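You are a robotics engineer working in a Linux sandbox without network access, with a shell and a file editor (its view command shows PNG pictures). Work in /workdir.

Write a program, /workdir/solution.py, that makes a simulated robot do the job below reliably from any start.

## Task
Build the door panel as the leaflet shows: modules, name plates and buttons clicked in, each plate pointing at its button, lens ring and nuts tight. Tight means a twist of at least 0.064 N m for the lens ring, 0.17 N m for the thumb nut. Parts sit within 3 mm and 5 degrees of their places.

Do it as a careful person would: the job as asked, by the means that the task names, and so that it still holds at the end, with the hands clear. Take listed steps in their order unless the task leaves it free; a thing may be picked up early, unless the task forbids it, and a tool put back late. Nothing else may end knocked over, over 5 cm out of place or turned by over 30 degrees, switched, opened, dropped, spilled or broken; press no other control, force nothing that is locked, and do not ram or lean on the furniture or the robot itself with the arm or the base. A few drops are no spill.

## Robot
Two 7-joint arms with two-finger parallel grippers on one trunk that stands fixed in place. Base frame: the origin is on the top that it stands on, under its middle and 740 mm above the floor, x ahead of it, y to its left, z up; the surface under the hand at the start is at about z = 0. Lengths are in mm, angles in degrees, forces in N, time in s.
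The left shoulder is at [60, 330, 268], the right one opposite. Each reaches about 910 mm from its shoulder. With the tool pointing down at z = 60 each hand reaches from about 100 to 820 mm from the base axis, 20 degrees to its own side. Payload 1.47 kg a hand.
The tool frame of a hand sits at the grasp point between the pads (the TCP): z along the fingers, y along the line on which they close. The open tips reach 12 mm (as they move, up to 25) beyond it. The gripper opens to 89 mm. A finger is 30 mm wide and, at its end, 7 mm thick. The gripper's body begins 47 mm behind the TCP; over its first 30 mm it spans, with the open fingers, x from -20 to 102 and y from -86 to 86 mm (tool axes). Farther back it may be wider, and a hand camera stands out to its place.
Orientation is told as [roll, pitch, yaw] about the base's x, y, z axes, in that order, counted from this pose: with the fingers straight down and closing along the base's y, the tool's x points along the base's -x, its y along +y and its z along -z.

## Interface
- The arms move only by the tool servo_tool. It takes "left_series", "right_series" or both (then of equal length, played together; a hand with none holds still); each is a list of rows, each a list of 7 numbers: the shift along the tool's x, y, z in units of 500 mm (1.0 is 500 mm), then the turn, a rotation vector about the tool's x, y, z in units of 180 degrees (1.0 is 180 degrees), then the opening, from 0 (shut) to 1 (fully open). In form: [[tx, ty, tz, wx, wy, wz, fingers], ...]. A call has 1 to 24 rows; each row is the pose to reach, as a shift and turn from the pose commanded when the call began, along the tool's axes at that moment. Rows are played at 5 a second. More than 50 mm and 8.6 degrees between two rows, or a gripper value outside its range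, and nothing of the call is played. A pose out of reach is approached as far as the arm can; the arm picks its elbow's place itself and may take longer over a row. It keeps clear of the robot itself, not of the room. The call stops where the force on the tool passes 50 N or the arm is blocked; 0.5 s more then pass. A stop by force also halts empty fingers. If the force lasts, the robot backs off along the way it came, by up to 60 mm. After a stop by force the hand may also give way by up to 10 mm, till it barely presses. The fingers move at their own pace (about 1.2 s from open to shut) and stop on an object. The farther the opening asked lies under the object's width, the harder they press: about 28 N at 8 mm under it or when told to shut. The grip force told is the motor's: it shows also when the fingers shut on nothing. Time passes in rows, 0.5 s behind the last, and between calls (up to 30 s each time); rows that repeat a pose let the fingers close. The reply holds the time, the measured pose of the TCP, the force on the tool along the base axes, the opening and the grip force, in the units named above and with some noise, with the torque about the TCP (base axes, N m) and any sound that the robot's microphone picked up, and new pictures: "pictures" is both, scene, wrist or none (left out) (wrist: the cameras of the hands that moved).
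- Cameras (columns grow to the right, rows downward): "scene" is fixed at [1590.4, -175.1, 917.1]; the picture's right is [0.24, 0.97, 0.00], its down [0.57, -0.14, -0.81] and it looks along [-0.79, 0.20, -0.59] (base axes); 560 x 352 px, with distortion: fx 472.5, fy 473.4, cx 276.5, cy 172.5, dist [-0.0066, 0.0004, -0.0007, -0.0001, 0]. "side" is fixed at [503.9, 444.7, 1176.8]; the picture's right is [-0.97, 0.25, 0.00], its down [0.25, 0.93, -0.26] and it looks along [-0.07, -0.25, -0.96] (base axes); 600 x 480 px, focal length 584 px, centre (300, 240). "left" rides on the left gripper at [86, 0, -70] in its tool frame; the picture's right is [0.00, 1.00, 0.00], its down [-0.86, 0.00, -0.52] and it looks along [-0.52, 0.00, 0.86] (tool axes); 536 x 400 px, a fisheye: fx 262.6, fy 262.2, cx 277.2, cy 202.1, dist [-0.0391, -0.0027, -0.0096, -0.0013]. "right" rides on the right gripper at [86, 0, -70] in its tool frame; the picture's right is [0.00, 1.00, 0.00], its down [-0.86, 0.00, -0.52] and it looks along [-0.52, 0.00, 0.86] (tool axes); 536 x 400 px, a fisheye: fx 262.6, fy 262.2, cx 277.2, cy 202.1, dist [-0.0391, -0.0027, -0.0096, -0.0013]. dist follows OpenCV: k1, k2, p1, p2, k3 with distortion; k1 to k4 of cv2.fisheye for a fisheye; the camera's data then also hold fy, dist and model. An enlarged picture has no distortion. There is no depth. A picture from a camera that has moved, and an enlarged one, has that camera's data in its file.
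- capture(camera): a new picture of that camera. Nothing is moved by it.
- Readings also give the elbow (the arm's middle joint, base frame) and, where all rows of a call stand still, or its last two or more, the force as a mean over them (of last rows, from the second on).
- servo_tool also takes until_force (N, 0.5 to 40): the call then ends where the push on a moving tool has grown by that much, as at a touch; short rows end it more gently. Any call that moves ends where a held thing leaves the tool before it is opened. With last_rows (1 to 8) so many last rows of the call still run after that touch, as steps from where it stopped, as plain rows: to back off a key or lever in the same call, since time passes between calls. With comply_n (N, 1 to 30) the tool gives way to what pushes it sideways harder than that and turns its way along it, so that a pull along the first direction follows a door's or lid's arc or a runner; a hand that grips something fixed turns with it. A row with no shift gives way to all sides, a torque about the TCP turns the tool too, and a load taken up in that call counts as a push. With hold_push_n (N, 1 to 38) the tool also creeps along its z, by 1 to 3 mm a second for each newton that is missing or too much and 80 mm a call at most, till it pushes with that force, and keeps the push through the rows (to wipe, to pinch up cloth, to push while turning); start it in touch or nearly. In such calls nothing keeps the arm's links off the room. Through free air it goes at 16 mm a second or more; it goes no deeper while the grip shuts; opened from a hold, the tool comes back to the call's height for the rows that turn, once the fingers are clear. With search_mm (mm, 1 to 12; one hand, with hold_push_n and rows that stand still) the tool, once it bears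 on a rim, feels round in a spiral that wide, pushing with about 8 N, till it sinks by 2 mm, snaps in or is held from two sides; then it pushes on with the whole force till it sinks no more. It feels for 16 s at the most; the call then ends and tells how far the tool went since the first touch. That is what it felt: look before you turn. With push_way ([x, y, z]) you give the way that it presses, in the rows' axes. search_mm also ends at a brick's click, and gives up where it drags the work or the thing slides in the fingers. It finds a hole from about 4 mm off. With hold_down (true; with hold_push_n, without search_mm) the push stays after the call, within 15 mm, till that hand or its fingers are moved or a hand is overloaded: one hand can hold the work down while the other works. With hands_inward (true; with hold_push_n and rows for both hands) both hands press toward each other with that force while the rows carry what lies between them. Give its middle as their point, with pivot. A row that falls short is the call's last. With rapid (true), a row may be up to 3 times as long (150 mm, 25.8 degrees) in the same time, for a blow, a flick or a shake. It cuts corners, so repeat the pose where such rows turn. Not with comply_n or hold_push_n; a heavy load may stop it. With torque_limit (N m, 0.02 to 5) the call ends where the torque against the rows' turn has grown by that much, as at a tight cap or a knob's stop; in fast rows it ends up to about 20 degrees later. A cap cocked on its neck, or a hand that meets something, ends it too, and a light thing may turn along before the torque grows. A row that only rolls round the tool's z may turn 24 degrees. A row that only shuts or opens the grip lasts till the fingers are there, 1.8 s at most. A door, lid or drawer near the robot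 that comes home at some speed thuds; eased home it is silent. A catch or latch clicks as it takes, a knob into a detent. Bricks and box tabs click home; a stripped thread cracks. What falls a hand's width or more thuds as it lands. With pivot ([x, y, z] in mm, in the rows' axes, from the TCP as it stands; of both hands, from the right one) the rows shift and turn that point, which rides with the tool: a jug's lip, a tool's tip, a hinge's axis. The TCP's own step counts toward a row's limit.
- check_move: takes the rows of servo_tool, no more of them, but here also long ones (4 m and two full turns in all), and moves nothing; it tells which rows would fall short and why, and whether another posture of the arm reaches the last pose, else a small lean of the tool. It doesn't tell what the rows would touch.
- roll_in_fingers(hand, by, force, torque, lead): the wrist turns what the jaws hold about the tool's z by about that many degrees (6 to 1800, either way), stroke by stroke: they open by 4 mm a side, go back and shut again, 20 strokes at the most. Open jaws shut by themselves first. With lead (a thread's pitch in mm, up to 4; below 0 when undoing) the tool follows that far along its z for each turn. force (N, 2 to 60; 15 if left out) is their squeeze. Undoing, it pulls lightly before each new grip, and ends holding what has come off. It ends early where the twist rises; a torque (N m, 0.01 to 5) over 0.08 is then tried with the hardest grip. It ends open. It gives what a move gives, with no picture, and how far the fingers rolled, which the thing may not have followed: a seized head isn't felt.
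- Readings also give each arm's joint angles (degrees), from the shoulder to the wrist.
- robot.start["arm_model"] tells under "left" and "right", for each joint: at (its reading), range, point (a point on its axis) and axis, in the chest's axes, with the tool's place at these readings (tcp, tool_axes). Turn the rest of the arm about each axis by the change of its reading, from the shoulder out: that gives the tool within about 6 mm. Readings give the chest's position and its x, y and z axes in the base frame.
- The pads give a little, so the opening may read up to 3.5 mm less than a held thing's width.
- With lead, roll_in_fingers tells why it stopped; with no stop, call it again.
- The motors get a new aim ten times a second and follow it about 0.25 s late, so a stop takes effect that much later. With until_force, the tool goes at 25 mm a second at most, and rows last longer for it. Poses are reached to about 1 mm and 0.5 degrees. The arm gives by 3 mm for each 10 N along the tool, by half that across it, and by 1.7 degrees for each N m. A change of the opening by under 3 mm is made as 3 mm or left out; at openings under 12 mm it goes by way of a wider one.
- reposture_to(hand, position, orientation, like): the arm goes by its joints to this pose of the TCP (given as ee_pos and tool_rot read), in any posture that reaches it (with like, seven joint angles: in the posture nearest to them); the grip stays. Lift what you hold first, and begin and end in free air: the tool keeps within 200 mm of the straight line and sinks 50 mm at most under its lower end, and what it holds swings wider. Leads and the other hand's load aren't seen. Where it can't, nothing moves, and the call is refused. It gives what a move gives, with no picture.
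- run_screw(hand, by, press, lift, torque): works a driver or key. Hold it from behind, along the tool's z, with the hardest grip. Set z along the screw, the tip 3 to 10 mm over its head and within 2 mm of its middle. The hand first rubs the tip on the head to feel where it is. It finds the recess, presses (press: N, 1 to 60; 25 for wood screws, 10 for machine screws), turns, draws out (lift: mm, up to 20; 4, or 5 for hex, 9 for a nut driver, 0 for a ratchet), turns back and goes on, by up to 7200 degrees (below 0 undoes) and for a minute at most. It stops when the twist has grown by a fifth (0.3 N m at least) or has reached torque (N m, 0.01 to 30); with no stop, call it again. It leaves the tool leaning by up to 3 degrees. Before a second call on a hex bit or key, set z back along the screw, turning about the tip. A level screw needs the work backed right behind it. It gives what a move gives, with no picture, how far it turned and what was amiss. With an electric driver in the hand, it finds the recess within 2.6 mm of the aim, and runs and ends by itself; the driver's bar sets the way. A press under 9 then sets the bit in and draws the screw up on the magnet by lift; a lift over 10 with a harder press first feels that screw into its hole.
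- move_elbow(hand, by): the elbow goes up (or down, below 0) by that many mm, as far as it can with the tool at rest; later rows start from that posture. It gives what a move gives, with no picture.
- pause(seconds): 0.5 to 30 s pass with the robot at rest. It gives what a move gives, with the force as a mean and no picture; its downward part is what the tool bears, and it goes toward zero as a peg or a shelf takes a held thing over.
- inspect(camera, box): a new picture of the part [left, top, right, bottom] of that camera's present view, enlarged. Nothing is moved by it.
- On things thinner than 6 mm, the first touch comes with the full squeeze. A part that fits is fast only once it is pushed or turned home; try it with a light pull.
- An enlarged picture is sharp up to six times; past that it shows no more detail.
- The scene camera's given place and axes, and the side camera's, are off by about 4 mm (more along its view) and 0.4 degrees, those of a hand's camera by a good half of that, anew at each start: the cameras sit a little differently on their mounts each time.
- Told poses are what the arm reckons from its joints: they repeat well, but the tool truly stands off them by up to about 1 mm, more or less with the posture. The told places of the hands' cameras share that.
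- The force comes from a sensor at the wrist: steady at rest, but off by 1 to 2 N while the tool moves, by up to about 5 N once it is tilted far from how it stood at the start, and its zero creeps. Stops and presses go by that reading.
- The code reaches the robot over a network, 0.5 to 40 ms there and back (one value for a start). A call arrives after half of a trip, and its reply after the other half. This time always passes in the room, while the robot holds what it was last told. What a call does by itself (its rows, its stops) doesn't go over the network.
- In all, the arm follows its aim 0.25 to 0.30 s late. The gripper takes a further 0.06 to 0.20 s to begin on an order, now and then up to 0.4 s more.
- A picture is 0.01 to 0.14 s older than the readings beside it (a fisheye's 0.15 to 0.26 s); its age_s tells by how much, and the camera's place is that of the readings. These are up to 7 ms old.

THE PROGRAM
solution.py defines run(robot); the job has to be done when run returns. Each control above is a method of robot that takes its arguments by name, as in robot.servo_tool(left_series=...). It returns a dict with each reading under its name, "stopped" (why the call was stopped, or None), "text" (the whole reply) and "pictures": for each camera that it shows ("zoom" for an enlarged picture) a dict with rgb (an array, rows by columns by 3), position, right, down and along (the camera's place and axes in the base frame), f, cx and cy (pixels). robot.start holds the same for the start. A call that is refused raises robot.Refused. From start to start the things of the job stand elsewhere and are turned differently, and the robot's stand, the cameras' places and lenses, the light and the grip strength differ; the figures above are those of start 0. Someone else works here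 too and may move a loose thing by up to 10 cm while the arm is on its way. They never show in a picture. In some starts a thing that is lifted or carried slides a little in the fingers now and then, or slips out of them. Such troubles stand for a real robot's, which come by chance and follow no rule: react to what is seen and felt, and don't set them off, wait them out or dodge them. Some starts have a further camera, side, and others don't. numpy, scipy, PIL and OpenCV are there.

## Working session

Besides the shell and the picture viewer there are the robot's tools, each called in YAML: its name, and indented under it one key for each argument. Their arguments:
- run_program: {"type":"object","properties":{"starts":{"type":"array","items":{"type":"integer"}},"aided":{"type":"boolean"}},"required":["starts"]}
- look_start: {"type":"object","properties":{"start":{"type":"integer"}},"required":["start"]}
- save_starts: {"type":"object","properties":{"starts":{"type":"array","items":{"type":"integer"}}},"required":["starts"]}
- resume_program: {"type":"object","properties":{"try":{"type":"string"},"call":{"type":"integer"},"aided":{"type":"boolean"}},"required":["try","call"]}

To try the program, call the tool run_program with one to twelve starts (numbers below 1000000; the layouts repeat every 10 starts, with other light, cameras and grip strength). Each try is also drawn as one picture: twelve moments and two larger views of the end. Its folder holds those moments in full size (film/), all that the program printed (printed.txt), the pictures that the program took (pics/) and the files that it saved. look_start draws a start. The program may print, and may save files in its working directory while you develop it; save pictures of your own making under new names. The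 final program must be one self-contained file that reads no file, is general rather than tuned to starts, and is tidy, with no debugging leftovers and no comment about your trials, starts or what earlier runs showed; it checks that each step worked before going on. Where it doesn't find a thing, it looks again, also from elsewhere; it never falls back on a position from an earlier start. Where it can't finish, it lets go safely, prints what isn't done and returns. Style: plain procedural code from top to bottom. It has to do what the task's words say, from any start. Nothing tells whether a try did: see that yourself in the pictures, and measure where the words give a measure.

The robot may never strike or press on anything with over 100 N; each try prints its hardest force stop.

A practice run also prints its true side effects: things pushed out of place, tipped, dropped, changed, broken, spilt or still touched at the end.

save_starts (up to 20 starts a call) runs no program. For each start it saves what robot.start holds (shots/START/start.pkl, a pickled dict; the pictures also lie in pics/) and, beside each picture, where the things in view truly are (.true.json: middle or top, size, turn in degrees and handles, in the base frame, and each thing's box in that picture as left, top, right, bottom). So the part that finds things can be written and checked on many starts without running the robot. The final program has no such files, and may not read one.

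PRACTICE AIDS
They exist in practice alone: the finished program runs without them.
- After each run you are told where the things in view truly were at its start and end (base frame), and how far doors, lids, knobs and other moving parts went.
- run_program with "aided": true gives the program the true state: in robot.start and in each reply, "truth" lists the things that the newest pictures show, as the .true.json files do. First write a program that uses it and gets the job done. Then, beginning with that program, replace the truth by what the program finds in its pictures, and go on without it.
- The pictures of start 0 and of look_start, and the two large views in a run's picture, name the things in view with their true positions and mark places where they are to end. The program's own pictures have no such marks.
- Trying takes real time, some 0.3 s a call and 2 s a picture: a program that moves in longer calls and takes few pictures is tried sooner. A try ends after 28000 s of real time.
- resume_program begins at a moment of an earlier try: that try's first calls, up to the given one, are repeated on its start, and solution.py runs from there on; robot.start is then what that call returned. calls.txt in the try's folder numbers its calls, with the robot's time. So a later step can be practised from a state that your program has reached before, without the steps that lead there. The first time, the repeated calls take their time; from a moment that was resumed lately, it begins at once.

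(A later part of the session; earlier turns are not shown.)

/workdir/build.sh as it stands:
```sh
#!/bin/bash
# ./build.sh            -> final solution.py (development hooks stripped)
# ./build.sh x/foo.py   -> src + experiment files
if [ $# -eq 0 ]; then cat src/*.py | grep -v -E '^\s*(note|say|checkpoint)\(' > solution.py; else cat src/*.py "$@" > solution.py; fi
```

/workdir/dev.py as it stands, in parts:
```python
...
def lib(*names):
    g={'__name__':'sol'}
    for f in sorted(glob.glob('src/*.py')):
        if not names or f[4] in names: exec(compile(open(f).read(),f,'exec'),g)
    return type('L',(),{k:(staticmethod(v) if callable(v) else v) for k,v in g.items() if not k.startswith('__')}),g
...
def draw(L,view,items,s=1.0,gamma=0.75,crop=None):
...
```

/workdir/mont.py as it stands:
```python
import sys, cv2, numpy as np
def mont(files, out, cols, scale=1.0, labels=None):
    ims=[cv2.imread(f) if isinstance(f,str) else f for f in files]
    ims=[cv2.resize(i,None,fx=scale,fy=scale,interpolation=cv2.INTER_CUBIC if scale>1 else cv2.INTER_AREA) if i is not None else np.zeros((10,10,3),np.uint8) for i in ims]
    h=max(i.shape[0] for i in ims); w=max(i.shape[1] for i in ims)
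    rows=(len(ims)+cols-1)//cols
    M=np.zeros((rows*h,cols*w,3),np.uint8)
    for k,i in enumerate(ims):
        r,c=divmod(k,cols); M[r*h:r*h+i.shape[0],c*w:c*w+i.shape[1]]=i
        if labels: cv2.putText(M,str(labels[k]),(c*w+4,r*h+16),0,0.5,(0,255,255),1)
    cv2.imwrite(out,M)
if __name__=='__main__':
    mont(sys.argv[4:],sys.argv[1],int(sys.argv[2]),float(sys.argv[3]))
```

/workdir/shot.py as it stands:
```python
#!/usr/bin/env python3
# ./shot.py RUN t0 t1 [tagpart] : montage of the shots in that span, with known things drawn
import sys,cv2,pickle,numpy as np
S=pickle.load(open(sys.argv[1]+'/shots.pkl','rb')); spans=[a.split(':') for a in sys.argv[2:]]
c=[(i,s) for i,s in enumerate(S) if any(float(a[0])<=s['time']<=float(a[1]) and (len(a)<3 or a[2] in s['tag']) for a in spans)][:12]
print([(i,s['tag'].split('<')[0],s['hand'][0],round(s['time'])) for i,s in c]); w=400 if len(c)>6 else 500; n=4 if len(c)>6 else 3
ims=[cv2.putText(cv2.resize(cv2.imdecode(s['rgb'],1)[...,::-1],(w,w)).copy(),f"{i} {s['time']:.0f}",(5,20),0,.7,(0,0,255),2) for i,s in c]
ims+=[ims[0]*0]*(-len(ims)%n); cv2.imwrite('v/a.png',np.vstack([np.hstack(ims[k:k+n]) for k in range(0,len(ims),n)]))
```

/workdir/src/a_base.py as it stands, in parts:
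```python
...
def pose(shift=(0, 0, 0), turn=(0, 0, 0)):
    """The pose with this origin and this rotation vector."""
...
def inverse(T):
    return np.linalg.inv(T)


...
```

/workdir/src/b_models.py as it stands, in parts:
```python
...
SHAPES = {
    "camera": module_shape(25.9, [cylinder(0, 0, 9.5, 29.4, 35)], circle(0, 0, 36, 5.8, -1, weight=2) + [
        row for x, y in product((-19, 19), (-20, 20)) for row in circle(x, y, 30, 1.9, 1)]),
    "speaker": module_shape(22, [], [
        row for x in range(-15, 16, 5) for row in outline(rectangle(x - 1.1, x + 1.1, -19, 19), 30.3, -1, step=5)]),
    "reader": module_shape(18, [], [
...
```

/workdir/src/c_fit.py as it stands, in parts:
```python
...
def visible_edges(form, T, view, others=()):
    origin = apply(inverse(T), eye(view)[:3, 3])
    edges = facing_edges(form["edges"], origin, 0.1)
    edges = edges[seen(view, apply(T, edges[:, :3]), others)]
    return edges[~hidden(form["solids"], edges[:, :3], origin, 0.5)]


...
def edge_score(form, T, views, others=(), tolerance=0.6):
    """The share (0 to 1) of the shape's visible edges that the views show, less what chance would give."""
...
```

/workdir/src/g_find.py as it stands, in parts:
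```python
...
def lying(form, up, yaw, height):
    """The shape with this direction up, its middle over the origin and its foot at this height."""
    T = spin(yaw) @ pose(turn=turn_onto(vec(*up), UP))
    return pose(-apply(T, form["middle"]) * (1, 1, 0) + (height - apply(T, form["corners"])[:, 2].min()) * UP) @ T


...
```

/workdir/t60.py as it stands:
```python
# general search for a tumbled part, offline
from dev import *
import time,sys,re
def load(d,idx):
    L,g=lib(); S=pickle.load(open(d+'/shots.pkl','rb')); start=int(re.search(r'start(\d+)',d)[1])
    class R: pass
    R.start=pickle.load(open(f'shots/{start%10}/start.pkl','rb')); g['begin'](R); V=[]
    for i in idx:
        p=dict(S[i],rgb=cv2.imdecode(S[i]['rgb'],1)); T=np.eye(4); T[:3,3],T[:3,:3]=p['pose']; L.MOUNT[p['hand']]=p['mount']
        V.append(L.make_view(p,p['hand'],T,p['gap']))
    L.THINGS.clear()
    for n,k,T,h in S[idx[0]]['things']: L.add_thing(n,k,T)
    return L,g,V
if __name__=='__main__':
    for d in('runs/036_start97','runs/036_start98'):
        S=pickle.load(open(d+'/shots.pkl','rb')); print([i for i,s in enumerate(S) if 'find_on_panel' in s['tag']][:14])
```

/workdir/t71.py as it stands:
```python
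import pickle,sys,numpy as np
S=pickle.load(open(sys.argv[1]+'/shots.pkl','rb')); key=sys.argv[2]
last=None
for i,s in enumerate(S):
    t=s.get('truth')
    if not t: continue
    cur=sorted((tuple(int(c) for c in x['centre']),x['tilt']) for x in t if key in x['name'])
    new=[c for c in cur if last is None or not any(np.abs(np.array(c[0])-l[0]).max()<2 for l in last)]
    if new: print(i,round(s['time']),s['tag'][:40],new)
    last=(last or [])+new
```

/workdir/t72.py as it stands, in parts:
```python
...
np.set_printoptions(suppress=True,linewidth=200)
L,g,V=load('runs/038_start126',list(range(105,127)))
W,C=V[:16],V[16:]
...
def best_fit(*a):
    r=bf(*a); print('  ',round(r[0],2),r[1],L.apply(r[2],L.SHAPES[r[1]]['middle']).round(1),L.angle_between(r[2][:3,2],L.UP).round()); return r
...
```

View /workdir/v/a.png

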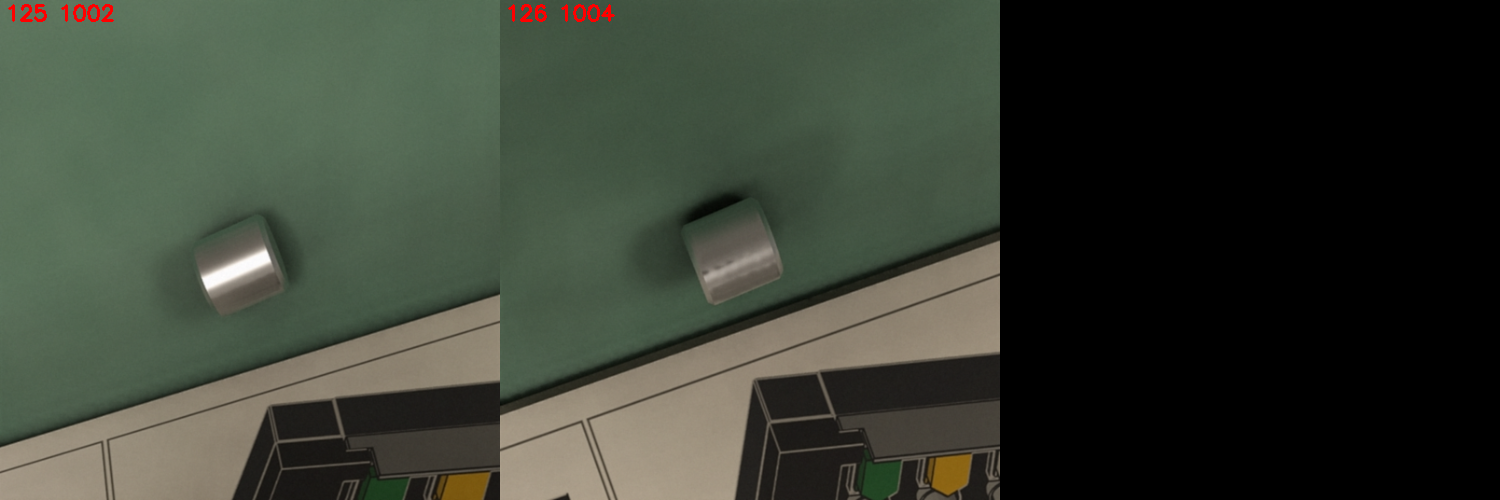

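```bash
cd /workdir && cat src/c_fit.py; cat dev.py | head -60
```

```text
# ---------------------------------------------------------------- fitting shapes to pictures
# A view is an enlarged hand picture with its lens data, the tool's pose and the
# hand's name. MOUNT holds each camera's pose on its tool.

MOUNT = {}


def make_view(picture, hand, tool, gap):
    rgb = picture["rgb"].astype(np.float32)
    red, green, blue = rgb[..., 0], rgb[..., 1], rgb[..., 2]
    colour = cv2.GaussianBlur(np.dstack([(red + green + blue) / 3, 0.6 * (red - green),
                                         0.3 * (red + green) - 0.6 * blue]), (0, 0), 1.1)
    gx, gy = (cv2.Sobel(colour, cv2.CV_32F, *d, ksize=3) / 8 for d in ((1, 0), (0, 1)))
    grain = np.percentile(np.sqrt(np.sum(gx ** 2 + gy ** 2, 2))[::4, ::4], 25)
    fingers = hand_shape(round(gap), round(gap))["solids"][:2 * len(FINGER)]
    return dict(rgb=picture["rgb"], colour=colour, grain=grain, hand=hand, tool=tool, fingers=fingers, f=picture["f"],
                centre=vec(picture["cx"], picture["cy"]))


def eye(view):
    return view["tool"] @ MOUNT[view["hand"]]


def project(view, points):
    local = apply(inverse(eye(view)), points)
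    return view["centre"] + view["f"] * local[..., :2] / np.maximum(local[..., 2:], 1)


def in_picture(view, pixels, margin=3):
    return np.all((pixels > margin) & (pixels < np.array(view["rgb"].shape[1::-1]) - 1 - margin), -1)


def sample(image, pixels):
    flat = pixels.reshape(len(pixels), -1, 2).astype(np.float32)
    values = cv2.remap(image, flat, None, cv2.INTER_LINEAR, borderMode=cv2.BORDER_REPLICATE)
    return values.reshape(*pixels.shape[:-1], *image.shape[2:])


def hidden(solids, points, origin, shrink):
    """Whether the solids, shrunk a little, lie between the points and the origin."""
    result = np.zeros(len(points), bool)
    for s in solids:
        normals, offsets = s["planes"][:, :3], s["planes"][:, 3:]
        room, beyond = offsets - shrink - normals @ points.T, offsets - shrink - normals @ origin[:, None]
        share = room / (room - beyond + 1e-9)
        enter, leave = np.where(room < beyond, share, 0).max(0), np.where(room > beyond, share, 1).min(0)
        result |= np.maximum(enter, 0) < np.minimum(leave, 1)
    return result


def seen(view, points, others=()):
    """Whether points are in the picture and not behind the fingers or other things."""
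    origin = eye(view)[:3, 3]
    visible = in_picture(view, project(view, points))
    for solids, T in [(view["fingers"], view["tool"]), *((o["form"]["solids"], o["pose"]) for o in others)]:
        back = inverse(T)
        visible[visible] &= ~hidden(solids, apply(back, points[visible]), apply(back, origin), 0.3)
    return visible


def facing_edges(edges, origin, least):
    """The edge samples that lie on a face turned toward the origin, or on the contour."""
    sight = unit(origin - edges[:, :3])
    first, second = np.sum(sight * edges[:, 6:9], 1), np.sum(sight * edges[:, 9:12], 1)
    return edges[np.where(edges[:, 13] > 0, first * second < 0, np.maximum(first, second) > least)]


def visible_edges(form, T, view, others=()):
    origin = apply(inverse(T), eye(view)[:3, 3])
    edges = facing_edges(form["edges"], origin, 0.1)
    edges = edges[seen(view, apply(T, edges[:, :3]), others)]
    return edges[~hidden(form["solids"], edges[:, :3], origin, 0.5)]


def edge_profiles(edges, T, view, reach):
    """The strength (0 to 1) of the picture's edges across each edge sample, within reach mm."""
    points = apply(T, edges[:, :3])
    pixels = project(view, points)
    along = unit(project(view, points + 0.1 * edges[:, 3:6] @ T[:3, :3].T) - pixels)
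    left = np.c_[along[:, 1], -along[:, 0]]
    scale = view["f"] / np.linalg.norm(points.mean(0) - eye(view)[:3, 3])
    span = max(reach * scale, 1.2)
    offsets = np.linspace(-1, 1, 2 * int(np.clip(1.5 * span, 4, 20)) + 1) * 1.5 * span
    grid = pixels[:, None] + offsets[:, None] * left[:, None]
    slide = max(0.6 * scale, 1)
    behind, here, ahead = (sample(view["colour"], grid + k * slide * along[:, None]) for k in (-1, 0, 1))
    across = np.gradient(behind + here + ahead, axis=1) / (3 * (offsets[1] - offsets[0]))
    skew = (ahead - behind) / (2 * slide)
    strength = np.maximum(np.linalg.norm(across, axis=2) - 1.5 * np.linalg.norm(skew, axis=2) - view["grain"], 0)
    strength[edges[:, 12:13] * across[..., 0] < 0] = 0
    return points, left, offsets, span, strength


def nearest_edges(edges, T, view, reach):
    """For each edge sample, the offset in pixels to the likeliest edge and the trust in it."""
    points, left, offsets, span, strength = edge_profiles(edges, T, view, reach)
    before, here, after = strength[:, :-2], strength[:, 1:-1], strength[:, 2:]
    trust = here / (here + 1 + 1.5 * view["grain"]) * ((here >= before) & (here > after))
    merit = trust * np.exp(-0.5 * (offsets[1:-1] / span) ** 2)
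    row, best = np.arange(len(edges)), np.argmax(merit, 1)
    a, b, c = before[row, best], here[row, best], after[row, best]
    offset = offsets[1:-1][best] + (offsets[1] - offsets[0]) * 0.5 * (c - a) / np.maximum(2 * b - a - c, 1e-6)
    return points, left, offset, span, trust[row, best]


def edge_score(form, T, views, others=(), tolerance=0.6):
    """The share (0 to 1) of the shape's visible edges that the views show, less what chance would give."""
    found = total = 0.0
    for view in views:
        edges = visible_edges(form, T, view, others)
        if len(edges):
            for shift, share in ((0, 0), 1), ((3.3, 3.3), -0.25), ((3.3, -3.3), -0.25):
                _, _, offset, span, trust = nearest_edges(edges, pose(tolerance * vec(*shift, 0)) @ T, view, tolerance)
                found += share * np.sum(edges[:, 14] * trust * np.exp(-0.5 * np.minimum(offset / span, 5) ** 2))
            total += np.sum(edges[:, 14])
    return found / (total + 8)


def fit(form, start, views, slack, reaches, others=(), mount_of=None):
    """Moves a shape from its start pose until its edges lie on those in the views.

    slack is the likely error of the start: three shifts of the shape's middle and three turns,
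    along the shape's own axes. reaches are the distances searched, round by round. With mount_of,
    that hand's camera mount is fitted too.
    """
    T = start.copy()
    centre = pose(form["middle"])
    stiffness = 1 / np.r_[slack[:3], np.radians(slack[3:]), 2, 2, 2, np.radians([0.4] * 3)] ** 2
    mount_start = MOUNT[mount_of].copy() if mount_of else None
    for count, reach in enumerate(reaches):
        blocks, errors, weights = [], [], []
        if count % 3 == 0:
            visible = [visible_edges(form, T, view, others) for view in views]
        for view, edges in zip(views, visible):
            if len(edges) < 4:
                continue
            points, left, offset, span, trust = nearest_edges(edges, T, view, reach)
            E = eye(view)
            local = apply(inverse(E), points)
            pull = np.c_[left, -np.sum(left * local[:, :2], 1) / local[:, 2]]
            own = pull @ E[:3, :3].T @ T[:3, :3]
            block = np.c_[own, np.cross(edges[:, :3] - form["middle"], own), -pull, -np.cross(local, pull)]
            blocks.append(block * np.repeat((1, view["hand"] == mount_of), 6))
            errors.append(offset * local[:, 2] / view["f"])
            weights.append(trust * edges[:, 14])
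        if not blocks:
            break
        J, error, weight = np.concatenate(blocks), np.concatenate(errors), np.concatenate(weights)
        drifts = [inverse(start @ centre) @ T @ centre, inverse(mount_start) @ MOUNT[mount_of] if mount_of else pose()]
        drift = np.concatenate([np.r_[d[:3, 3], np.radians(turn_of(d))] for d in drifts])
        step = np.zeros(12)
        for width in (reach, reach / 2, reach / 3, reach / 3):
            w = weight / (1 + ((error - J @ step) / width) ** 2) ** 2 / (0.6 + reach) ** 2
            step = np.linalg.solve(J.T @ (J * w[:, None]) + np.diag(stiffness), J.T @ (w * error) - stiffness * drift)
        T = T @ centre @ pose(step[:3], np.degrees(step[3:6])) @ inverse(centre)
        if mount_of:
            MOUNT[mount_of] = MOUNT[mount_of] @ pose(step[6:9], np.degrees(step[9:]))
    return T
import glob,pickle,cv2,numpy as np
from mont import mont
def lib(*names):
    g={'__name__':'sol'}
    for f in sorted(glob.glob('src/*.py')):
        if not names or f[4] in names: exec(compile(open(f).read(),f,'exec'),g)
    return type('L',(),{k:(staticmethod(v) if callable(v) else v) for k,v in g.items() if not k.startswith('__')}),g
def old_views(L,run):
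    from ds import load
    V=[]
    for d in load(run):
        T=np.eye(4); T[:3,3],T[:3,:3]=d['pose']
        v=L.make_view(d,d['hand'],T,d['gap']); v['tag']=d['tag']; v['m0']=L.inverse(T)@L.pose_of_axes(*(d[k] for k in('right','down','along','position'))); V.append(v)
    for h in('left','right'):
        M=[v['m0'] for v in V if v['hand']==h]
        if M:
            T=np.mean(M,0); T[:3,:3]=L.Rotation.from_matrix(T[:3,:3]).as_matrix(); L.MOUNT[h]=T
    return V
def draw(L,view,items,s=1.0,gamma=0.75,crop=None):
    im=(255*(view['rgb'][:,:,::-1]/255.)**gamma).astype(np.uint8); im=cv2.resize(im,None,fx=s,fy=s,interpolation=cv2.INTER_CUBIC)
    allp=[]
    for form,T in items:
        e=L.visible_edges(form,T,view)
        if not len(e): continue
        for u in (L.project(view,L.apply(T,e[:,:3]))+.5)*s-.5: cv2.circle(im,(int(u[0]*16),int(u[1]*16)),16,(0,0,255),-1,cv2.LINE_AA,4); allp.append(u)
    if crop and allp:
        c=(np.min(allp,0)+np.max(allp,0))/2; im=cv2.getRectSubPix(im,(crop,crop),tuple(map(float,c)))
    return im
def show(L,T): return f"{T[:3,3].round(2)} yaw {L.heading(T[:3,0]):.2f} tilt {L.angle_between(T[:3,2],L.UP):.2f}"
def pic_views(L,g,start,run='017'):
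    import json
    d=glob.glob(f'runs/{run}_start{start}')[0]; V=[]
    S=pickle.load(open(f'shots/{start%10}/start.pkl','rb'))
    class R: pass
    R.start=S; g['begin'](R)
    for k,f in enumerate(sorted(glob.glob(d+'/pics/*_zoom.json'))[:16]):
        p=json.load(open(f)); p['rgb']=cv2.imread(f[:-4]+'png')[:,:,::-1].copy(); h='left' if k<8 else 'right'
        E=L.pose_of_axes(*(p[k] for k in('right','down','along','position')))
        V.append(L.make_view(p,h,E@L.inverse(L.MOUNT[h]),88.8))
    return V
def layout(start):
    import json
    return json.load(open('layouts.json'))[start%10]
KIND={'side':'rail','end':'block','camera':'camera','speaker':'speaker','reader':'reader','lens':'ring','white':'white plate','yellow':'yellow plate','green':'green plate','call':'button','thumb':'nut'}
NAMES=['camera','speaker','reader','block','block','rail','rail','ring','yellow plate','green plate','white plate','nut','nut','button','button','button']
def compare(L,things,s,full=False):
    row=[]; used=[]
    for th in things:
        name,kind,T=th['name'],th['kind'],th['pose']
        if name not in NAMES: continue
        m=L.apply(T,L.SHAPES[kind]['middle'])
        near=min([x for x in layout(s) if KIND[x['name'].split()[0]]==name],key=lambda x:L.length(m-x['centre'])); d=L.length(m-near['centre'])
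        tilt=L.angle_between(T[:3,2],L.UP); dy=L.wrap(L.heading(T[:3,0])-near['yaw']); per=L.PERIOD[kind]; dy=(dy+per/2)%per-per/2 if per else 0
        bad=d>3 or abs(tilt-near['tilt'])>6 or (abs(dy)>4 and near['tilt']<45)
        if near['centre'] in used: row.append('DUP')
        used.append(near['centre'])
        row.append(f"{name[:3]}:{th.get('merit',0):.2f}"+(f"[{'!!' if bad else ''}d{(m-near['centre']).round(1)} tilt{tilt:.0f}/{near['tilt']} dy{dy:.0f}]" if bad or full else ''))
    return ' '.join(row)
def run_views(L,g,d,start):
    S=pickle.load(open(f'shots/{start%10}/start.pkl','rb'))
```

```bash
cd /workdir && cat > t73.py <<'E'
from t60 import *
np.set_printoptions(suppress=True,linewidth=200)
L,g,V=load('runs/038_start126',[125,126])
f=L.SHAPES['button']
best=max((L.best_fit('button',[L.pose((322.5,-193.8,0))@L.lying(f,(1,0,0),y,0)],V,[]) for y in range(0,360,15)),key=lambda o:o[0])
print(best[0],best[2].round(2))
ims=[]
for v in V:
    print(L.edge_score(f,best[2],[v]), len(L.visible_edges(f,best[2],v)))
    ims.append(draw(L,v,[(f,best[2])],s=2.5,crop=600))
cv2.imwrite('v/a.png',np.hstack(ims))
E
python3 t73.py
```

```text
0.3353965235624247 [[   0.      0.69   -0.72  327.78]
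 [  -0.      0.72    0.69 -200.03]
 [   1.      0.      0.      8.2 ]
 [   0.      0.      0.      1.  ]]
0.3062945371243429 32
0.32918182886547787 32
```

View /workdir/v/a.png

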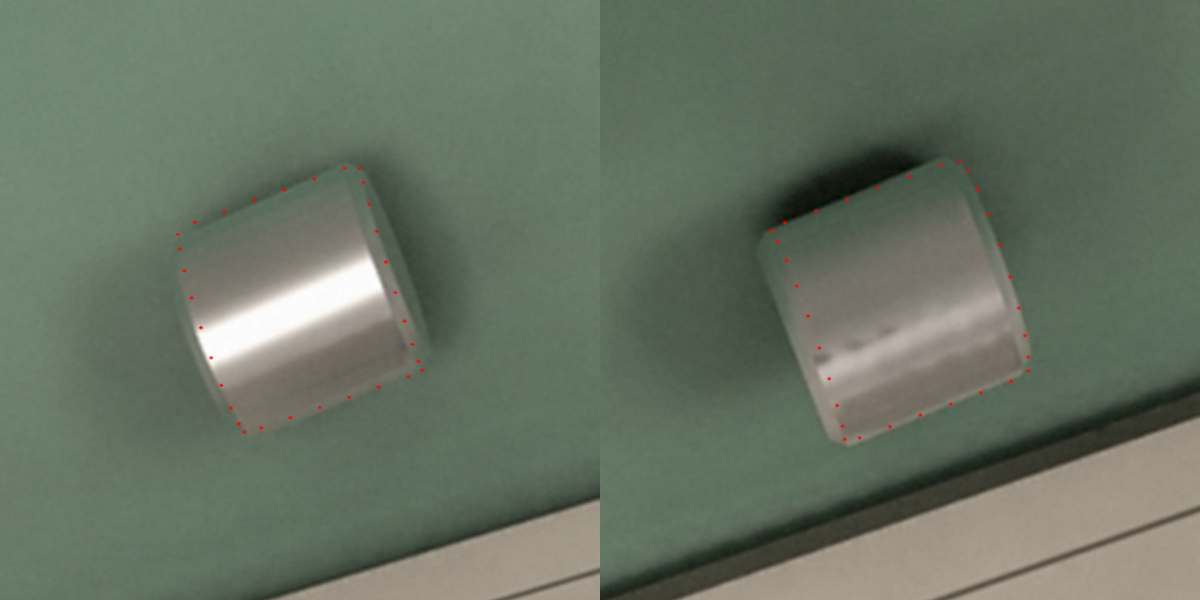

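```bash
cd /workdir && for s in 123 128; do awk '/rail: DROPPED/{f=1} f' runs/038_start$s/printed.txt | grep -v "refused\|^ *$" | sed -E 's/ +/ /g' | cut -c1-220 | head -12; done; awk '/rail: DROPPED/{f=1} f' runs/038_start127/printed.txt | grep -v "refused\|^ *$" | sed -E 's/ +/ /g' | cut -c1-220 | head -12; python3 t71.py runs/038_start127 rail | tail -4; python3 - <<'E'
from t60 import *
np.set_printoptions(suppress=True,linewidth=200)
L,g=lib()
for s in (123,127,128):
    th,_=pickle.load(open(f'runs/038_start{s}/things.pkl','rb')); P=[T for n,k,T in th if n=='panel'][0]
    for n,k,T in th:
        if n=='rail': X=L.inverse(P)@T; print(s,X[:3,3].round(1),'x',X[:3,0].round(2),'z',X[:3,2].round(2))
E
```

```text
rail: DROPPED at [-30. -13. 71.]
 1361 rail 0.45 d[462.7 -24.7 15. ] r[-85.4 33.4 -33.4] 
 1397 touch 0.00 d[ 0.1 -1. 1.4] r[ 0.1 0.1 -0.2] row 9 : TOUCH F[-1.0, -0.1, 0.1]
 1401 touch 0.00 d[ 1.5 -5.5 14.8] r[-0.6 -0.1 0.1] F[-3.7, -4.5, 5.3]
 1423 rail 0.41 d[462.4 -24.4 15. ] r[-85.5 33.2 -33.2] 
 1457 touch 0.00 d[ 0.4 -1.4 1.4] r[-0.4 0.1 -0. ] row 10 : TOUCH F[-0.9, 0.1, 0.2]
 1461 touch 0.00 d[ 1.9 -5.9 14.6] r[-0.9 -0.3 0.4] F[-4.0, -4.2, 5.7]
 1484 rail 0.43 d[462.6 -24.5 15. ] r[-85.5 33.3 -33.3] 
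 1519 touch 0.00 d[-0.1 -0.8 1.6] r[-0.2 0.3 -0.2] row 10 : TOUCH F[-0.9, -0.1, -0.2]
 1522 touch 0.00 d[ 0.7 -6.2 14.3] r[-0.4 0.1 -0.2] F[-3.8, -2.6, 5.7]
 1544 rail 0.42 d[462.4 -24.4 15. ] r[-85.4 33.3 -33.3] 
 1578 touch 0.00 d[-0. -0.4 1.8] r[ 0.3 0. -0. ] row 10 : TOUCH F[-0.8, 0.2, -0.3]
rail: DROPPED at [105. -25. 78.]
 1762 rail 0.39 d[404. 103.1 15. ] r[-85.8 32.1 -32.1] 
 1787 touch 0.00 d[ 0.3 -0.3 1.4] r[0.2 0.1 0.1] row 10 : TOUCH F[-1.2, 0.8, 0.9]
 1791 touch 0.00 d[ 0.5 -1.3 3.5] r[0.1 0.2 0.1] F[-0.5, 2.7, 3.7]
 1832 rail 0.38 d[404. 102.7 15. ] r[-85.7 32.3 -32.3] 
 1858 touch 0.00 d[ 0.8 -0.7 1.4] r[-0.1 0.3 0.1] row 9 : TOUCH F[-0.5, 1.3, 0.0]
 1861 touch 0.00 d[ 0.5 -2.3 3.7] r[-0.1 -0.1 -0.1] F[0.8, 2.8, 3.4]
 1907 rail 0.38 d[403.8 102.8 15. ] r[-85.8 32.2 -32.2] 
 1935 touch 0.00 d[ 0.7 -0.5 1.3] r[ 0. -0.1 -0.3] row 9 : TOUCH F[-0.4, 1.4, -0.5]
 1939 touch 0.00 d[-0.1 -1.5 4.9] r[-0.1 -0.1 -0.4] F[0.8, 2.3, 1.3]
 1969 rail 0.37 d[403.2 101.1 15. ] r[-85.6 32.7 -32.7] 
 1994 touch 0.00 d[ 0.7 -0.4 1.6] r[0. 0.4 0. ] row 10 : TOUCH F[-0.7, 1.4, -0.4]
rail: DROPPED at [-6. 16. 80.]
 1626 rail 0.42 d[391.5 -66.4 15.2] r[ -35.2 -104.1 107. ] 
rail t=1626 real=3403 left c0.4 w3 tip[ 0. 5.5 17.5] A[-24 554 51 0 0 -45] B[-47 491 80 0 0 2]
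 1641 confirm 0.71 d[-0.1 -0.1 -0. ] r[ 0. 0. -0.] 
 1646 grip -0.10 d[ 0.5 -0.5 0.7] r[-0.1 -0.4 -0.1] 
 1650 in hand 0.53 d[-0.3 -0.1 -0. ] r[-0. 0.5 -0.2] 
 1650 panel 0.57 d[-0.4 0.5 0.5] r[-0. -0. 0.1] 
 1656 touch 0.00 d[-0.4 0. -0.4] r[ 0.1 -0.2 -0.1] row 11 : TOUCH F[-0.2, -0.5, 1.7]
 1659 panel 0.57 d[-0.7 0.3 0.4] r[-0. -0. 0.1] 
 1659 seated 0.67 d[-0.2 -0.2 -0.1] r[-0.2 0.3 -0.2] 
rail t=1659 real=3444 right c5.2 w10 tip[ 0. -2.2 5.1] A[ 38 419 43 0 2 104] B[ 43 463 243 33 -31 -43]
 1674 confirm 0.56 d[-0.3 -0. 0.1] r[-0. 0.1 -0.1] 
0 16 overview<<genexpr><overviews [((494, 70, 23), 0), ((572, 110, 23), 0)]
186 1596 overview<<genexpr><overviews [((382, -79, 15), 90)]
193 1650 measure<set_in<set_in [((399, -24, 83), 1)]
195 1659 seat_view<check_seat<bring [((399, -25, 53), 0)]
123 [-0. 35. 30.] x [ 1.  0. -0.] z [0. 0. 1.]
123 [-44.6 -60.4   7. ] x [-1.   -0.04  0.  ] z [ 0.04 -1.    0.  ]
127 [ 0. 35. 30.] x [ 1. -0. -0.] z [ 0. -0.  1.]
127 [-24.   70.1   7. ] x [ 0.99  0.13 -0.  ] z [-0.13  0.99  0.03]
128 [ 0. 35. 30.] x [ 1. -0.  0.] z [ 0. -0.  1.]
128 [ 84.2 -49.6   7. ] x [-1.    0.01  0.  ] z [-0.01 -1.    0.  ]
```

```bash
cd /workdir && grep -n " 167[0-9]\| 1680" runs/038_start127/calls.txt | cut -c1-260 | head; ./shot.py runs/038_start127 1670:1700; cat src/f_move.py
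```

```text
1039:1039 1674.0 s servo_tool
1040:1040 1674.0 s inspect
1041:1041 1675.4 s servo_tool
1042:1042 1677.8 s servo_tool
1043:1043 1679.8 s servo_tool
[(196, 'confirm', 'r', 1674), (197, 'confirm', 'l', 1695)]


# ---------------------------------------------------------------- moving and taking pictures

STATE = {}
OPENING = {}
LENS = {}
FULL_GAP, PARTS_TOP = 88.8, 45.0


def order(control, **arguments):
    try:
        reply = getattr(STATE["robot"], control)(**arguments)
    except STATE["robot"].Refused as refusal:
        raise Trouble(f"{control} was refused: {refusal}")
    STATE.update(reply, clicks=STATE["clicks"] + ("snap" in reply["text"]))
    return reply


def tool(hand):
    turn = Rotation.from_euler("xyz", STATE[hand + "_tool_rot"], degrees=True).as_rotvec()
    return pose(STATE[hand + "_ee_pos"], np.degrees(turn)) @ DOWN


def downward(hand):
    """The way straight down in the tool's axes."""
    return (-tool(hand)[2, :3]).tolist()


def gap(hand):
    return STATE[hand + "_finger_gap"]


def force_on(hand):
    return vec(*STATE[hand + "_wrist_force"])


def joints_of(hand):
    return np.array([STATE[hand + "_joint angles"]])


def series(hand, poses):
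    steps = inverse(tool(hand)) @ np.array(poses)
    turns, fingers = turn_of(steps), np.full(len(steps), np.clip(OPENING[hand] / FULL_GAP, 0, 1))
    for before, turn in zip(turns, turns[1:]):
        if length(turn - before) > 180:
            turn -= 360 * unit(turn)
    return {hand + "_series": np.c_[steps[:, :3, 3] / 500, turns / 180, fingers].tolist()}


def play(hand, poses, **options):
    """Plays tool poses as rows of one call, and keeps track of what the hand holds."""
    reply = order("servo_tool", **series(hand, poses), **options)
    thing = held(hand)
    if thing:
        thing["pose"] = tool(hand) @ inverse(thing["hold"])
        if gap(hand) < thing["width"] - min(5, thing["width"] / 2):
            thing.update(hand=None, lost=True)
            raise Trouble(f"the {thing['name']} slipped out of the fingers")
    return reply


def set_fingers(hand, opening):
    OPENING[hand] = opening
    return play(hand, [tool(hand)])


def follow(hand, poses):
    """Goes through poses in free air."""
    poses = list(poses)
    for _ in range(len(poses) // 22 + 4):
        stop = play(hand, poses[:22])["stopped"]
        if stop and "left the tool" not in stop:
            raise Trouble(f"the {hand} hand was {stop}")
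        apart = [length(T[:3, 3] - tool(hand)[:3, 3]) + 5 * length(turn_of(T @ inverse(tool(hand)))) for T in poses[:22]]
        poses = poses[np.argmin(apart) if stop else 22:]
        if not poses:
            return
    raise Trouble(f"the {hand} hand keeps stopping")


def line(A, B, step, angle=7):
    """Poses on the straight way from A to B."""
    shift, turn = B[:3, 3] - A[:3, 3], turn_of(B @ inverse(A))
    count = int(max(length(shift) / step, length(turn) / angle)) + 1
    return [pose(shift * k / count) @ turned_about(A, A[:3, 3], turn * k / count) for k in range(1, count + 1)]


def glide(hand, T, step=30):
    follow(hand, line(tool(hand), T, step) + [T])


def settle(hand, T, tolerance):
    """Takes up what is left between the tool and its aim."""
    for _ in range(3):
        if length(tool(hand)[:3, 3] - T[:3, 3]) < tolerance and length(turn_of(T @ inverse(tool(hand)))) < tolerance:
            break
        glide(hand, T)


def touch(hand, T, force, step=5):
    """Goes straight toward T, and tells whether the tool met something on the way."""
    for _ in range(3):
        stop = play(hand, line(tool(hand), T, step)[:24], until_force=force)["stopped"]
        if not stop or "left the tool" not in stop:
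            break
    return bool(stop)


def reposture(hand, T, joints):
    """Takes the arm by its joints to this tool pose, in this posture."""
    angles = Rotation.from_matrix((T @ DOWN)[:3, :3]).as_euler("xyz", degrees=True)
    order("reposture_to", hand=hand, position=T[:3, 3].tolist(), orientation=angles.tolist(), like=joints.tolist())


def swing(hand, stops, fine):
    """Tool poses through polar stops, in steps that servo_tool takes, each cut into so many parts."""
    poses = []
    for a, b in zip(stops, stops[1:]):
        probe = from_polar(hand, np.linspace(a, b, 9))
        shifts, turns = length(np.diff(probe[:, :3, 3], axis=0)), length(turn_of(probe[1:] @ inverse(probe[:-1])))
        count = int(8 * max(shifts.max() / 44, turns.max() / 7.5)) + 1
        poses += list(from_polar(hand, np.linspace(a, b, count * fine + 1)[1:]))
    return np.array(poses)


def hand_room(hand, poses):
    """The room around the hand and what it holds in each pose; parts may lie anywhere on the table."""
    thing, narrow = held(hand), round(min(gap(hand), OPENING[hand]))
    bodies = [(thing["form"], poses @ inverse(thing["hold"]))] if thing else []
    bodies.append((hand_shape(narrow, round(max(gap(hand), OPENING[hand]))), poses))
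    return np.min([np.minimum(clearance(form, T, resting()), apply(T, form["corners"])[..., 2].min(1) - PARTS_TOP)
                   for form, T in bodies], 0)


def ways(hand, target):
    """The rows of ways to the target on which the hand touches nothing, the lowest first."""
    a, b = polar(hand, tool(hand)), polar(hand, target)
    a[5] += 360 * round((-MIRROR[hand] * joints_of(hand)[0, 6] - a[5]) / 360)
    margin = min(12, *hand_room(hand, np.array([tool(hand), target]))) - 1.5
    for rise, pull in [(None, 0), *product((0, 30, 70, 130, 210, 300), (0, 0.8))]:
        ups = [] if rise is None else [p + (0, 0, max(a[2], b[2]) + rise - p[2], 0, 0, 0) for p in (a, b)]
        for up, p in zip(ups, (a, b)):
            up[1] += np.clip(np.clip(p[1], 330, 560) - p[1], *(pull * (up[2] - p[2]) * vec(-1, 1)))
        if hand_room(hand, swing(hand, [a, *ups, b], 3)).min() >= margin:
            yield swing(hand, [a, *ups, b], 4 if held(hand) and held(hand)["kind"] == "leaflet" else 1)


def posture_costs(hand, starts, miss, poses):
    """What it costs to bring the arm into each of these postures and to follow the poses from there."""
    now, here = joints_of(hand), tool(hand)
    steps = [(joints, miss) for joints in np.linspace(now, starts, 9)]
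    for T in poses:
        steps.append(solve(hand, np.tile(T, (len(starts), 1, 1)), steps[-1][0], np.ones(7), 4))
    ease = arm_ease(hand, *map(np.concatenate, zip(*steps))).reshape(len(steps), -1)
    costs = strain(steps[-1][0], ease[9:].min(0)) + np.abs(starts - now).max(1) / 200
    costs[ease.min(0) < min(0, ease[0, 0]) - 2] = np.inf
    for k in np.flatnonzero(costs < costs[0]):
        swept = forward(hand, np.linspace(now[0], starts[k], 9))[2]
        if hand_room(hand, swept @ inverse(swept[0]) @ here).min() < min(5, hand_room(hand, here[None])[0] - 3):
            costs[k] = np.inf
    return costs


def set_elbow(hand, poses):
    """Swings the elbow, if need be, so that the arm can follow these poses; tells whether it can."""
    elbows = list(ELBOWS)
    for reluctance in (0.8, 20, 20, np.inf):
        options = [(joints_of(hand), [0])] + [posture(hand, tool(hand)[None], elbow) for elbow in elbows]
        starts, miss = map(np.concatenate, zip(*options))
        costs = posture_costs(hand, starts, miss, poses) + np.r_[0, [reluctance] * len(elbows)]
        best = np.argmin(costs)
        if best == 0:
            return costs[0] < np.inf
        del elbows[best - 1]
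        with suppress(Trouble):
            reposture(hand, tool(hand), starts[best])
    return False


def in_reach(hand, poses):
    some = np.unique(np.linspace(0, len(poses) - 1, 24).round().astype(int))
    return "every row is in reach" in order("check_move", **series(hand, poses[some]))["text"]


def travel(hand, target, opening=None, alone=True):
    """Goes to the target, clear of everything; tells whether there was a way."""
    if alone and not held(OTHER[hand]):
        park(OTHER[hand])
    before = OPENING[hand]
    OPENING[hand] = before if opening is None else opening
    for poses in ways(hand, target):
        if set_elbow(hand, poses) and in_reach(hand, poses):
            follow(hand, [*poses, target, target])
            return True
    OPENING[hand] = before
    return False


def go(hand, target, opening=None, alone=True):
    """Goes to the target, if need be by way of a pose in which the arm can change its posture freely."""
    if travel(hand, target, opening, alone):
        return
    here, there = polar(hand, tool(hand)), polar(hand, target)
    for way in ((there[0], 440, 220), (here[0], 440, 220), (20 * MIRROR[hand], 500, 320)):
        if travel(hand, from_polar(hand, (*way, 0, 0, there[5])), None, alone):
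            if travel(hand, target, opening, alone):
                return
    raise Trouble(f"the {hand} hand finds no free way")


def park(hand):
    """Takes an arm out of the other's way."""
    home, parked = ARM[hand]["home"], ARM[hand]["parked"]
    if length(tool(hand)[:3, 3] - home[:3, 3]) > 30:
        go(hand, home, alone=False)
    if np.abs(joints_of(hand) - parked).max() > 20:
        with suppress(Trouble):
            reposture(hand, home, parked[0])


def photo(hand, points, border=0):
    """An enlarged picture of these points from the hand's camera."""
    lens, local = LENS[hand], apply(inverse(tool(hand) @ MOUNT[hand]), points)
    off = np.radians(angle_between(local, UP))
    bent = off * np.polyval([*lens["dist"][::-1], 1], off ** 2)
    size = np.array(lens["rgb"].shape[1::-1]) - 1
    pixels = np.clip((lens["cx"], lens["cy"]) + lens["f"] * bent[:, None] * unit(local[:, :2]), 0, size)
    half = int(np.clip(np.ptp(pixels, axis=0).max() / 2 + lens["f"] * border / length(local).mean(), 40, 150))
    u, v = np.clip((pixels.min(0) + pixels.max(0)) / 2, half, size - half).astype(int).tolist()
    picture = order("inspect", camera=hand, box=[u - half, v - half, u + half, v + half])["pictures"]["zoom"]
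    return make_view(picture, hand, tool(hand), gap(hand))


def begin(robot):
    STATE.update(robot.start, robot=robot, clicks=0, rounds=0)
    THINGS.clear()
    add_thing("table", "table", pose())
    add_thing("trunk", "trunk", pose())
    for hand in HANDS:
        learn_arm(hand, robot.start)
        add_thing(hand + " arm", "column", pose(ARM[hand]["shoulder"] * (1, 1, 0)))
        LENS[hand], OPENING[hand] = robot.start["pictures"][hand], FULL_GAP
        MOUNT[hand] = inverse(tool(hand)) @ pose_of_axes(*(LENS[hand][k] for k in ("right", "down", "along", "position")))
```

View /workdir/v/a.png

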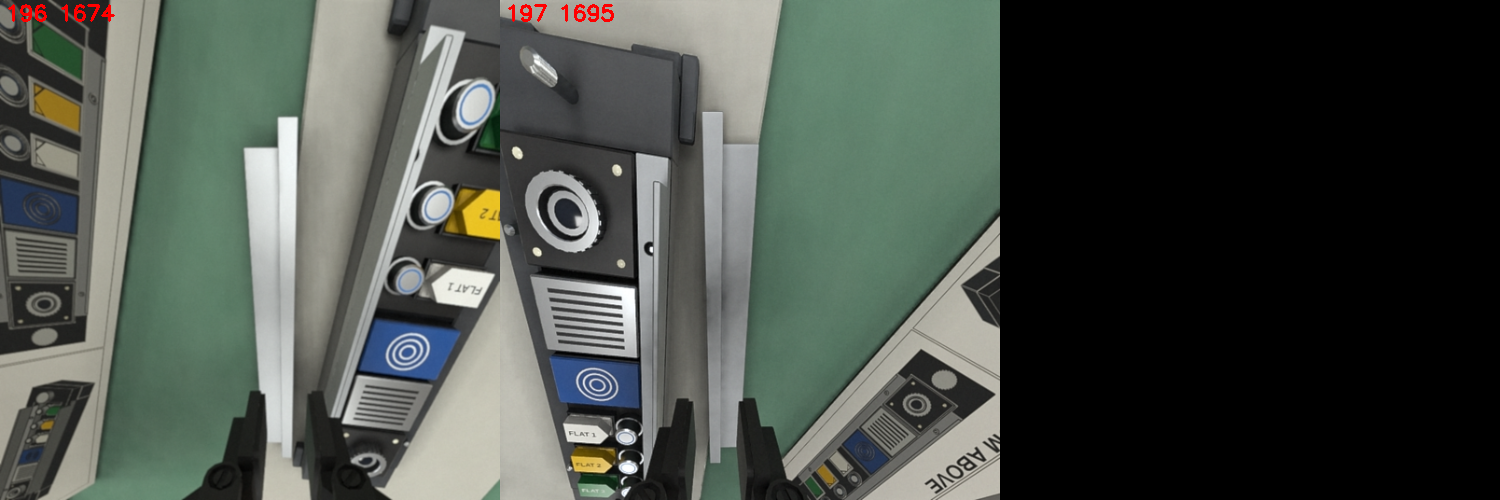

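```bash
cd /workdir && cat res.py; cat x/res.py; cat x/tumble.py | head -40; ./res.py runs/038_start127 | tail -14
```

```text
#!/usr/bin/env python3
# ./res.py RUN_DIR            lists checkpoints;   ./res.py RUN_DIR K [x/exp.py]   builds solution.py that resumes there
import sys,pickle,base64,os,zlib
d=sys.argv[1]; C=pickle.load(open(d+'/checks.pkl','rb')); calls=[l.split() for l in open(d+'/calls.txt') if l.split()[0].isdigit()]
num=lambda c:max([int(l[0]) for l in calls if float(l[1])<=c['time']+.01] or [0])
if len(sys.argv)<3:
    print(' | '.join(f"{k} {c['tag']} call {num(c)}" for k,c in enumerate(C))); sys.exit()
c=C[int(sys.argv[2])]
open('x/res.py','w').write(f"""
import base64, zlib
CHECK = pickle.loads(zlib.decompress(base64.b64decode({base64.b64encode(zlib.compress(pickle.dumps(c)))!r})))
def begin(robot): restore(robot, CHECK)
def look_around(): return []
""")
os.system('./build.sh x/dbg.py x/res.py '+' '.join(sys.argv[3:])+' x/full.py'); print(c['tag'],'call',num(c))

import base64, zlib
CHECK = pickle.loads(zlib.decompress(base64.b64decode(b'eJzNWGlUU0kWDknYXFuFFsEFcSEGQRBbQWmrFCUDERREUIbtQV54kZCE8CKLgoiAAwTXR7cybrigjh51WmcakeEFabvbZdA5ot20oOggIksjnsFunWNn3hKYwSY56Ok5x/pBpW7dqvq+e+veuo9sfsmScRymZRICLQ9HEgitpRxFpHIUJ7R8XJaEEiIohoyK1gLHZIqEFCKKENDqfAVCTWvNcSROTvX8RJlCQmBWWr5KmUKNP1ZoklTpbjHxSjXqlqSR4zJErUbSCe2IGDUar1Sk4GpNPE7soXZgNKmTFRJWZQ8h5uQRvmZxxDYihBCIzcR8MT+fwEZpzSV4ugqlF3GlXkTBH9h5ntbMhwgKCgrQU435I+bgRFyBbzZL7jngDKn99noEBUPLxxDKMkFUr5QzvUSpQIkCynJqGSqhzKmhzIlZ0mONIpHArLEZ2DBsJPYRbQVs7EAb2H8grLApQZhjEDa1AHPqJ2AlR6W4I6JOojhoLeKVck2Sgng/KktP31pe/FMgNAYxWSjJ//wg/tb8b0fFWi1LwPq4YHPej8TN6FHlaqsgoyTSN32ViJXhuv8TCYxLQeeaht6cUJfvfqibDH8qXuasqiZXmm3YyfmqghyGz91dycuGXyTMLjl2sBb0br1d3BLbRt47ce78s2ktZJbdywkXxofpLl/2zR6+KwQkjblRise2kFGh5tXKM22g0GPFP68/kcN3hk5HCZVWMN++oFAhClROOyHANJNI0fLe4LOt5JeXtm95vLuV3HV3UlfDxckg8Oua+rGxGbCwKTyHkoMzX3Y20Xpn66tcvKs9ACespnFmRTPIbRwrFQVOJLv91wpr3niAj0cda9Pru0Gh3W7Fo1GO787EQICXhOA0/NUU/MCBCqjWPEmpUeAEk07p4CFMMayJzHkyzSMUdEVtvjcX7SDrrOc1lRc0k/v3UW3dGgivT6v5N4UYmuv9nGuiAaeS52+rE5EswmagnxXQqRkdAeLbe24codb1TDYfNQ/tAMz6S8FGruFAhlpzJjBM4sw5faI144gzAN83KOdTOPUrX7Ufpc47k3vavzdmDbzyGql+Q+HMSrNbOuGvgSDRerM0oyWEVOl//ou9rhFwmu7X/qshHEhO1q+icZoVOTbQOCVSquUPDadGy6Njl3ZBOG1dLjIYZss8BrGXzVnRo4zcYJ2UafN09NDGzQ92BldMzhPHGHzvBvM6KEFJMCylLSaLgwaLIIoEdLDdxVzWIirWAajO0Bv2i2LH2VFw8HkrdnxYOvi8Lpwdw1/PM7gsVEqZAk8ZFBiPBXayL80OSKc6FTQm59gNt/Vy9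objDpSNeOmTxBqiNxv6dt7JLnwWDLtHblRobitZedQW+A/ui3YfVSrkXFsMPPdlsPKezUbl/l+IVjuoNkI8TXAmYVYmK3+UzhKySsGUGrkEVQ9Cicd60s4YcPYhRtJQ0/YwcqXIFz7ul3+w/ZGUrys2866725+Zj3GddEvQakBsEgwPf1UPeiYfmfDpL11keKr+jLSykazhT5PdyekAF+THG8o9bgFl3eH1HRHPyKs9pZNO+DeTodOXjw/IvwsEvltbZOJHpJvA7WFeZ3v//tsj74qyTnqSPtcmurR6CclhafZNdFJi6PDweJXJQJwodqC1SUefP+5sWSAkDbuBrhFt311M3ggrwSLHR58IyfEH89rpXRexpwCnxZURZi6ZUKlssRee8iSfPsurezxfCKzZ08m/36RargoaicA+q7Ep8XemEIbuXZDqOuI+wL5zdU/ndIHsWce9b90trrrst/dIFFcN++QGPfLzmwvb//TmUNXtJaWni0oLoGWkjefM8rKqt/3Fuj11SAipQEHUiVQh9mug1NVggXp5grZXy7yDoWTGXPLnWG820nSRuqYFFmmW7iFQ57r8teCn+Tpvz4TaOU3hcGZMvvT8ntnMvdNg0XQewoznH3Y3H1jbK4jcccUJUlmnI9hLAJm8dHEtZPMSR7fjCqWgD4ZT6EQUhugYAys/tMyDbTAVYn1F0YDih4pQY3J++aqibZnr4PQHbhP8PFJ0zOXDtsBz+SVLyTIEnhNYjZ05JlnHpIoZW+CRQ2FZhWHp8KzNw795jfZj9adnG5W3nlBFIa2bYHtg1vAL0XbQk26LMlgmmcYzjTG8zLrc90gy4OiExJEVNx6QHks37Vo2srM/CfilRu4WBFwBPzxVIFY2F8H49iUbk3d3gxfnvZ9rGltIfNfvD5R92gYWP0E3xueUgRWcWeY2Da0gQrYgd4dDC+DcuZ1cXHuHtN2e01g97Ql55aM/t78wbwP7Y/WZW6mwDpyRles5TwgOiW/kbF+wEIQ4rLpOhznDpMhU+Lo/rm/7hdKcXVITlBa3iiw64JRc7yYERdwxj18/3QTrpt5LdKLkARH7v6X0QNPSy4lPvBaCXZe6z02+agf3B7eUQB8hie7J3Vf4yULAm8SezFz3B79Fgkkn3E/5ne8GtgeLP5PfrgEVmWtvumaUVb1Y+VlE6wUN7JMb9MiumOQgVXlK1b0f1cOPO6h1Fm8lGD3Tukmme5gxNIR7TWUWJ5cmu/zeKfBNacn00dZQ17d2is/6umGzIuE1OxFHoxGRodu2dIXfXwv9j34b57wtlq1yNFpLpQpVUJ/lbKkjgmHM/fXEovt/aujSUpHy31rIivpAl+EypcLEO8qsdNjAPsAehoe4B4ema8C+1cjcNe7CU6vJPiu4+k7seDw/gmRfYYky1dTR45DaOy5UuXd1h0eq69QYgISGOB8uaDaUn4hcSZE1cbRB+5vKimKL536kYTf2aDMpIYIqGc2lVMuNT6NGyasZqtQonRrJfA0jKT1SxbMjvkSWMmjJy57pGGirDWjnHyPPfh+zYeVkKcnS30oSLy1i9q5Yw55NlfoS6kNGaymVpWBoOv2fEyQBjUkhROAbF+4I/8poLU+dEEcE7jQLtOOKedsI9t0YkruYgNmeango7Nl+sWaI7jJYut9dr7PWV+F71r6bu1jS8e/pLvaGCAe4C+v5EJ319fSmOfaHqjH9/zhKo3H7D2GshbY=')))
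def begin(robot): restore(robot, CHECK)
def look_around(): return []


def any_way_up(form):
    """Directions in a shape's frame, dense enough that one of them is nearly up however it lies."""
    longest = np.argmax(form["size"])
    step = min(15, 1300 / form["size"][longest])
    pitch, roll = np.radians(list(product(step * np.arange(-4, 5), range(0, 360, 15)))).T
    return np.roll(np.c_[np.sin(pitch), np.cos(pitch) * np.cos(roll), np.cos(pitch) * np.sin(roll)], longest, 1)


def search_space(kind, layer, grid):
    """The likeliest poses of a part over a grid in the panel's frame, at any height and any way up."""
    form, levels, rim = SHAPES[kind], np.arange(25), int(length(SHAPES[kind]["size"]) / 2 / CELL) + 2
    points = apply(panel()["pose"], grid + levels[:, None, None, None] * LEVEL * UP)
    room = np.min([distance(o["form"]["solids"], apply(inverse(o["pose"]), points)) for o in screens(*[panel()] * (kind in BAYS))], 0)
    stacks = np.array([[layer(level, direction) for level in levels] for direction in range(8)])
    stacks[:, (room < 3) | (distance(panel()["form"]["solids"], apply(inverse(panel()["pose"]), points)) < 3)] = 0
    stacks = np.pad(stacks, ((0, 0), *[(rim, rim)] * 3))
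    count, found = round(length(form["size"]) * 0.6), []
    for up in any_way_up(form):
        peaks = []
        for T in spin(np.arange(count) * 360 / count) @ pose(turn=turn_onto(up, UP)) @ pose(-form["middle"]):
            edges, directions = top_edges(form, T, 60)
            total = np.where(room < form["size"].min() / 2 - 3, np.int16(-9999), np.int16(0))
            for (x, y, z), direction in zip(np.round(edges / (CELL, CELL, LEVEL) + rim).astype(int).tolist(), directions):
                total += stacks[direction, z:z + len(levels), y:y + grid.shape[0], x:x + grid.shape[1]]
            level, row, column = np.unravel_index(np.argmax(total), total.shape)
            peaks.append((total.max(), pose(grid[row, column] + level * LEVEL * UP) @ T))
        found += sorted(peaks, key=lambda peak: -peak[0])[:3]
    return sorted(found, key=lambda peak: -peak[0])
0 camera call 173 | 1 camera call 190 | 2 camera call 320 | 3 speaker call 353 | 4 reader call 385 | 5 ring call 423 | 6 ring call 439 | 7 white plate call 568 | 8 white plate call 581 | 9 white plate call 609 | 10 yellow plate call 646 | 11 green plate call 696 | 12 button call 728 | 13 button call 739 | 14 button call 794 | 15 button call 805 | 16 button call 861 | 17 rail call 973 | 18 rail call 988 | 19 rail call 1033 | 20 rail call 1043 | 21 rail call 1053 | 22 rail call 1063 | 23 rail call 1073 | 24 rail call 1083 | 25 rail call 1093 | 26 rail call 1103
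```

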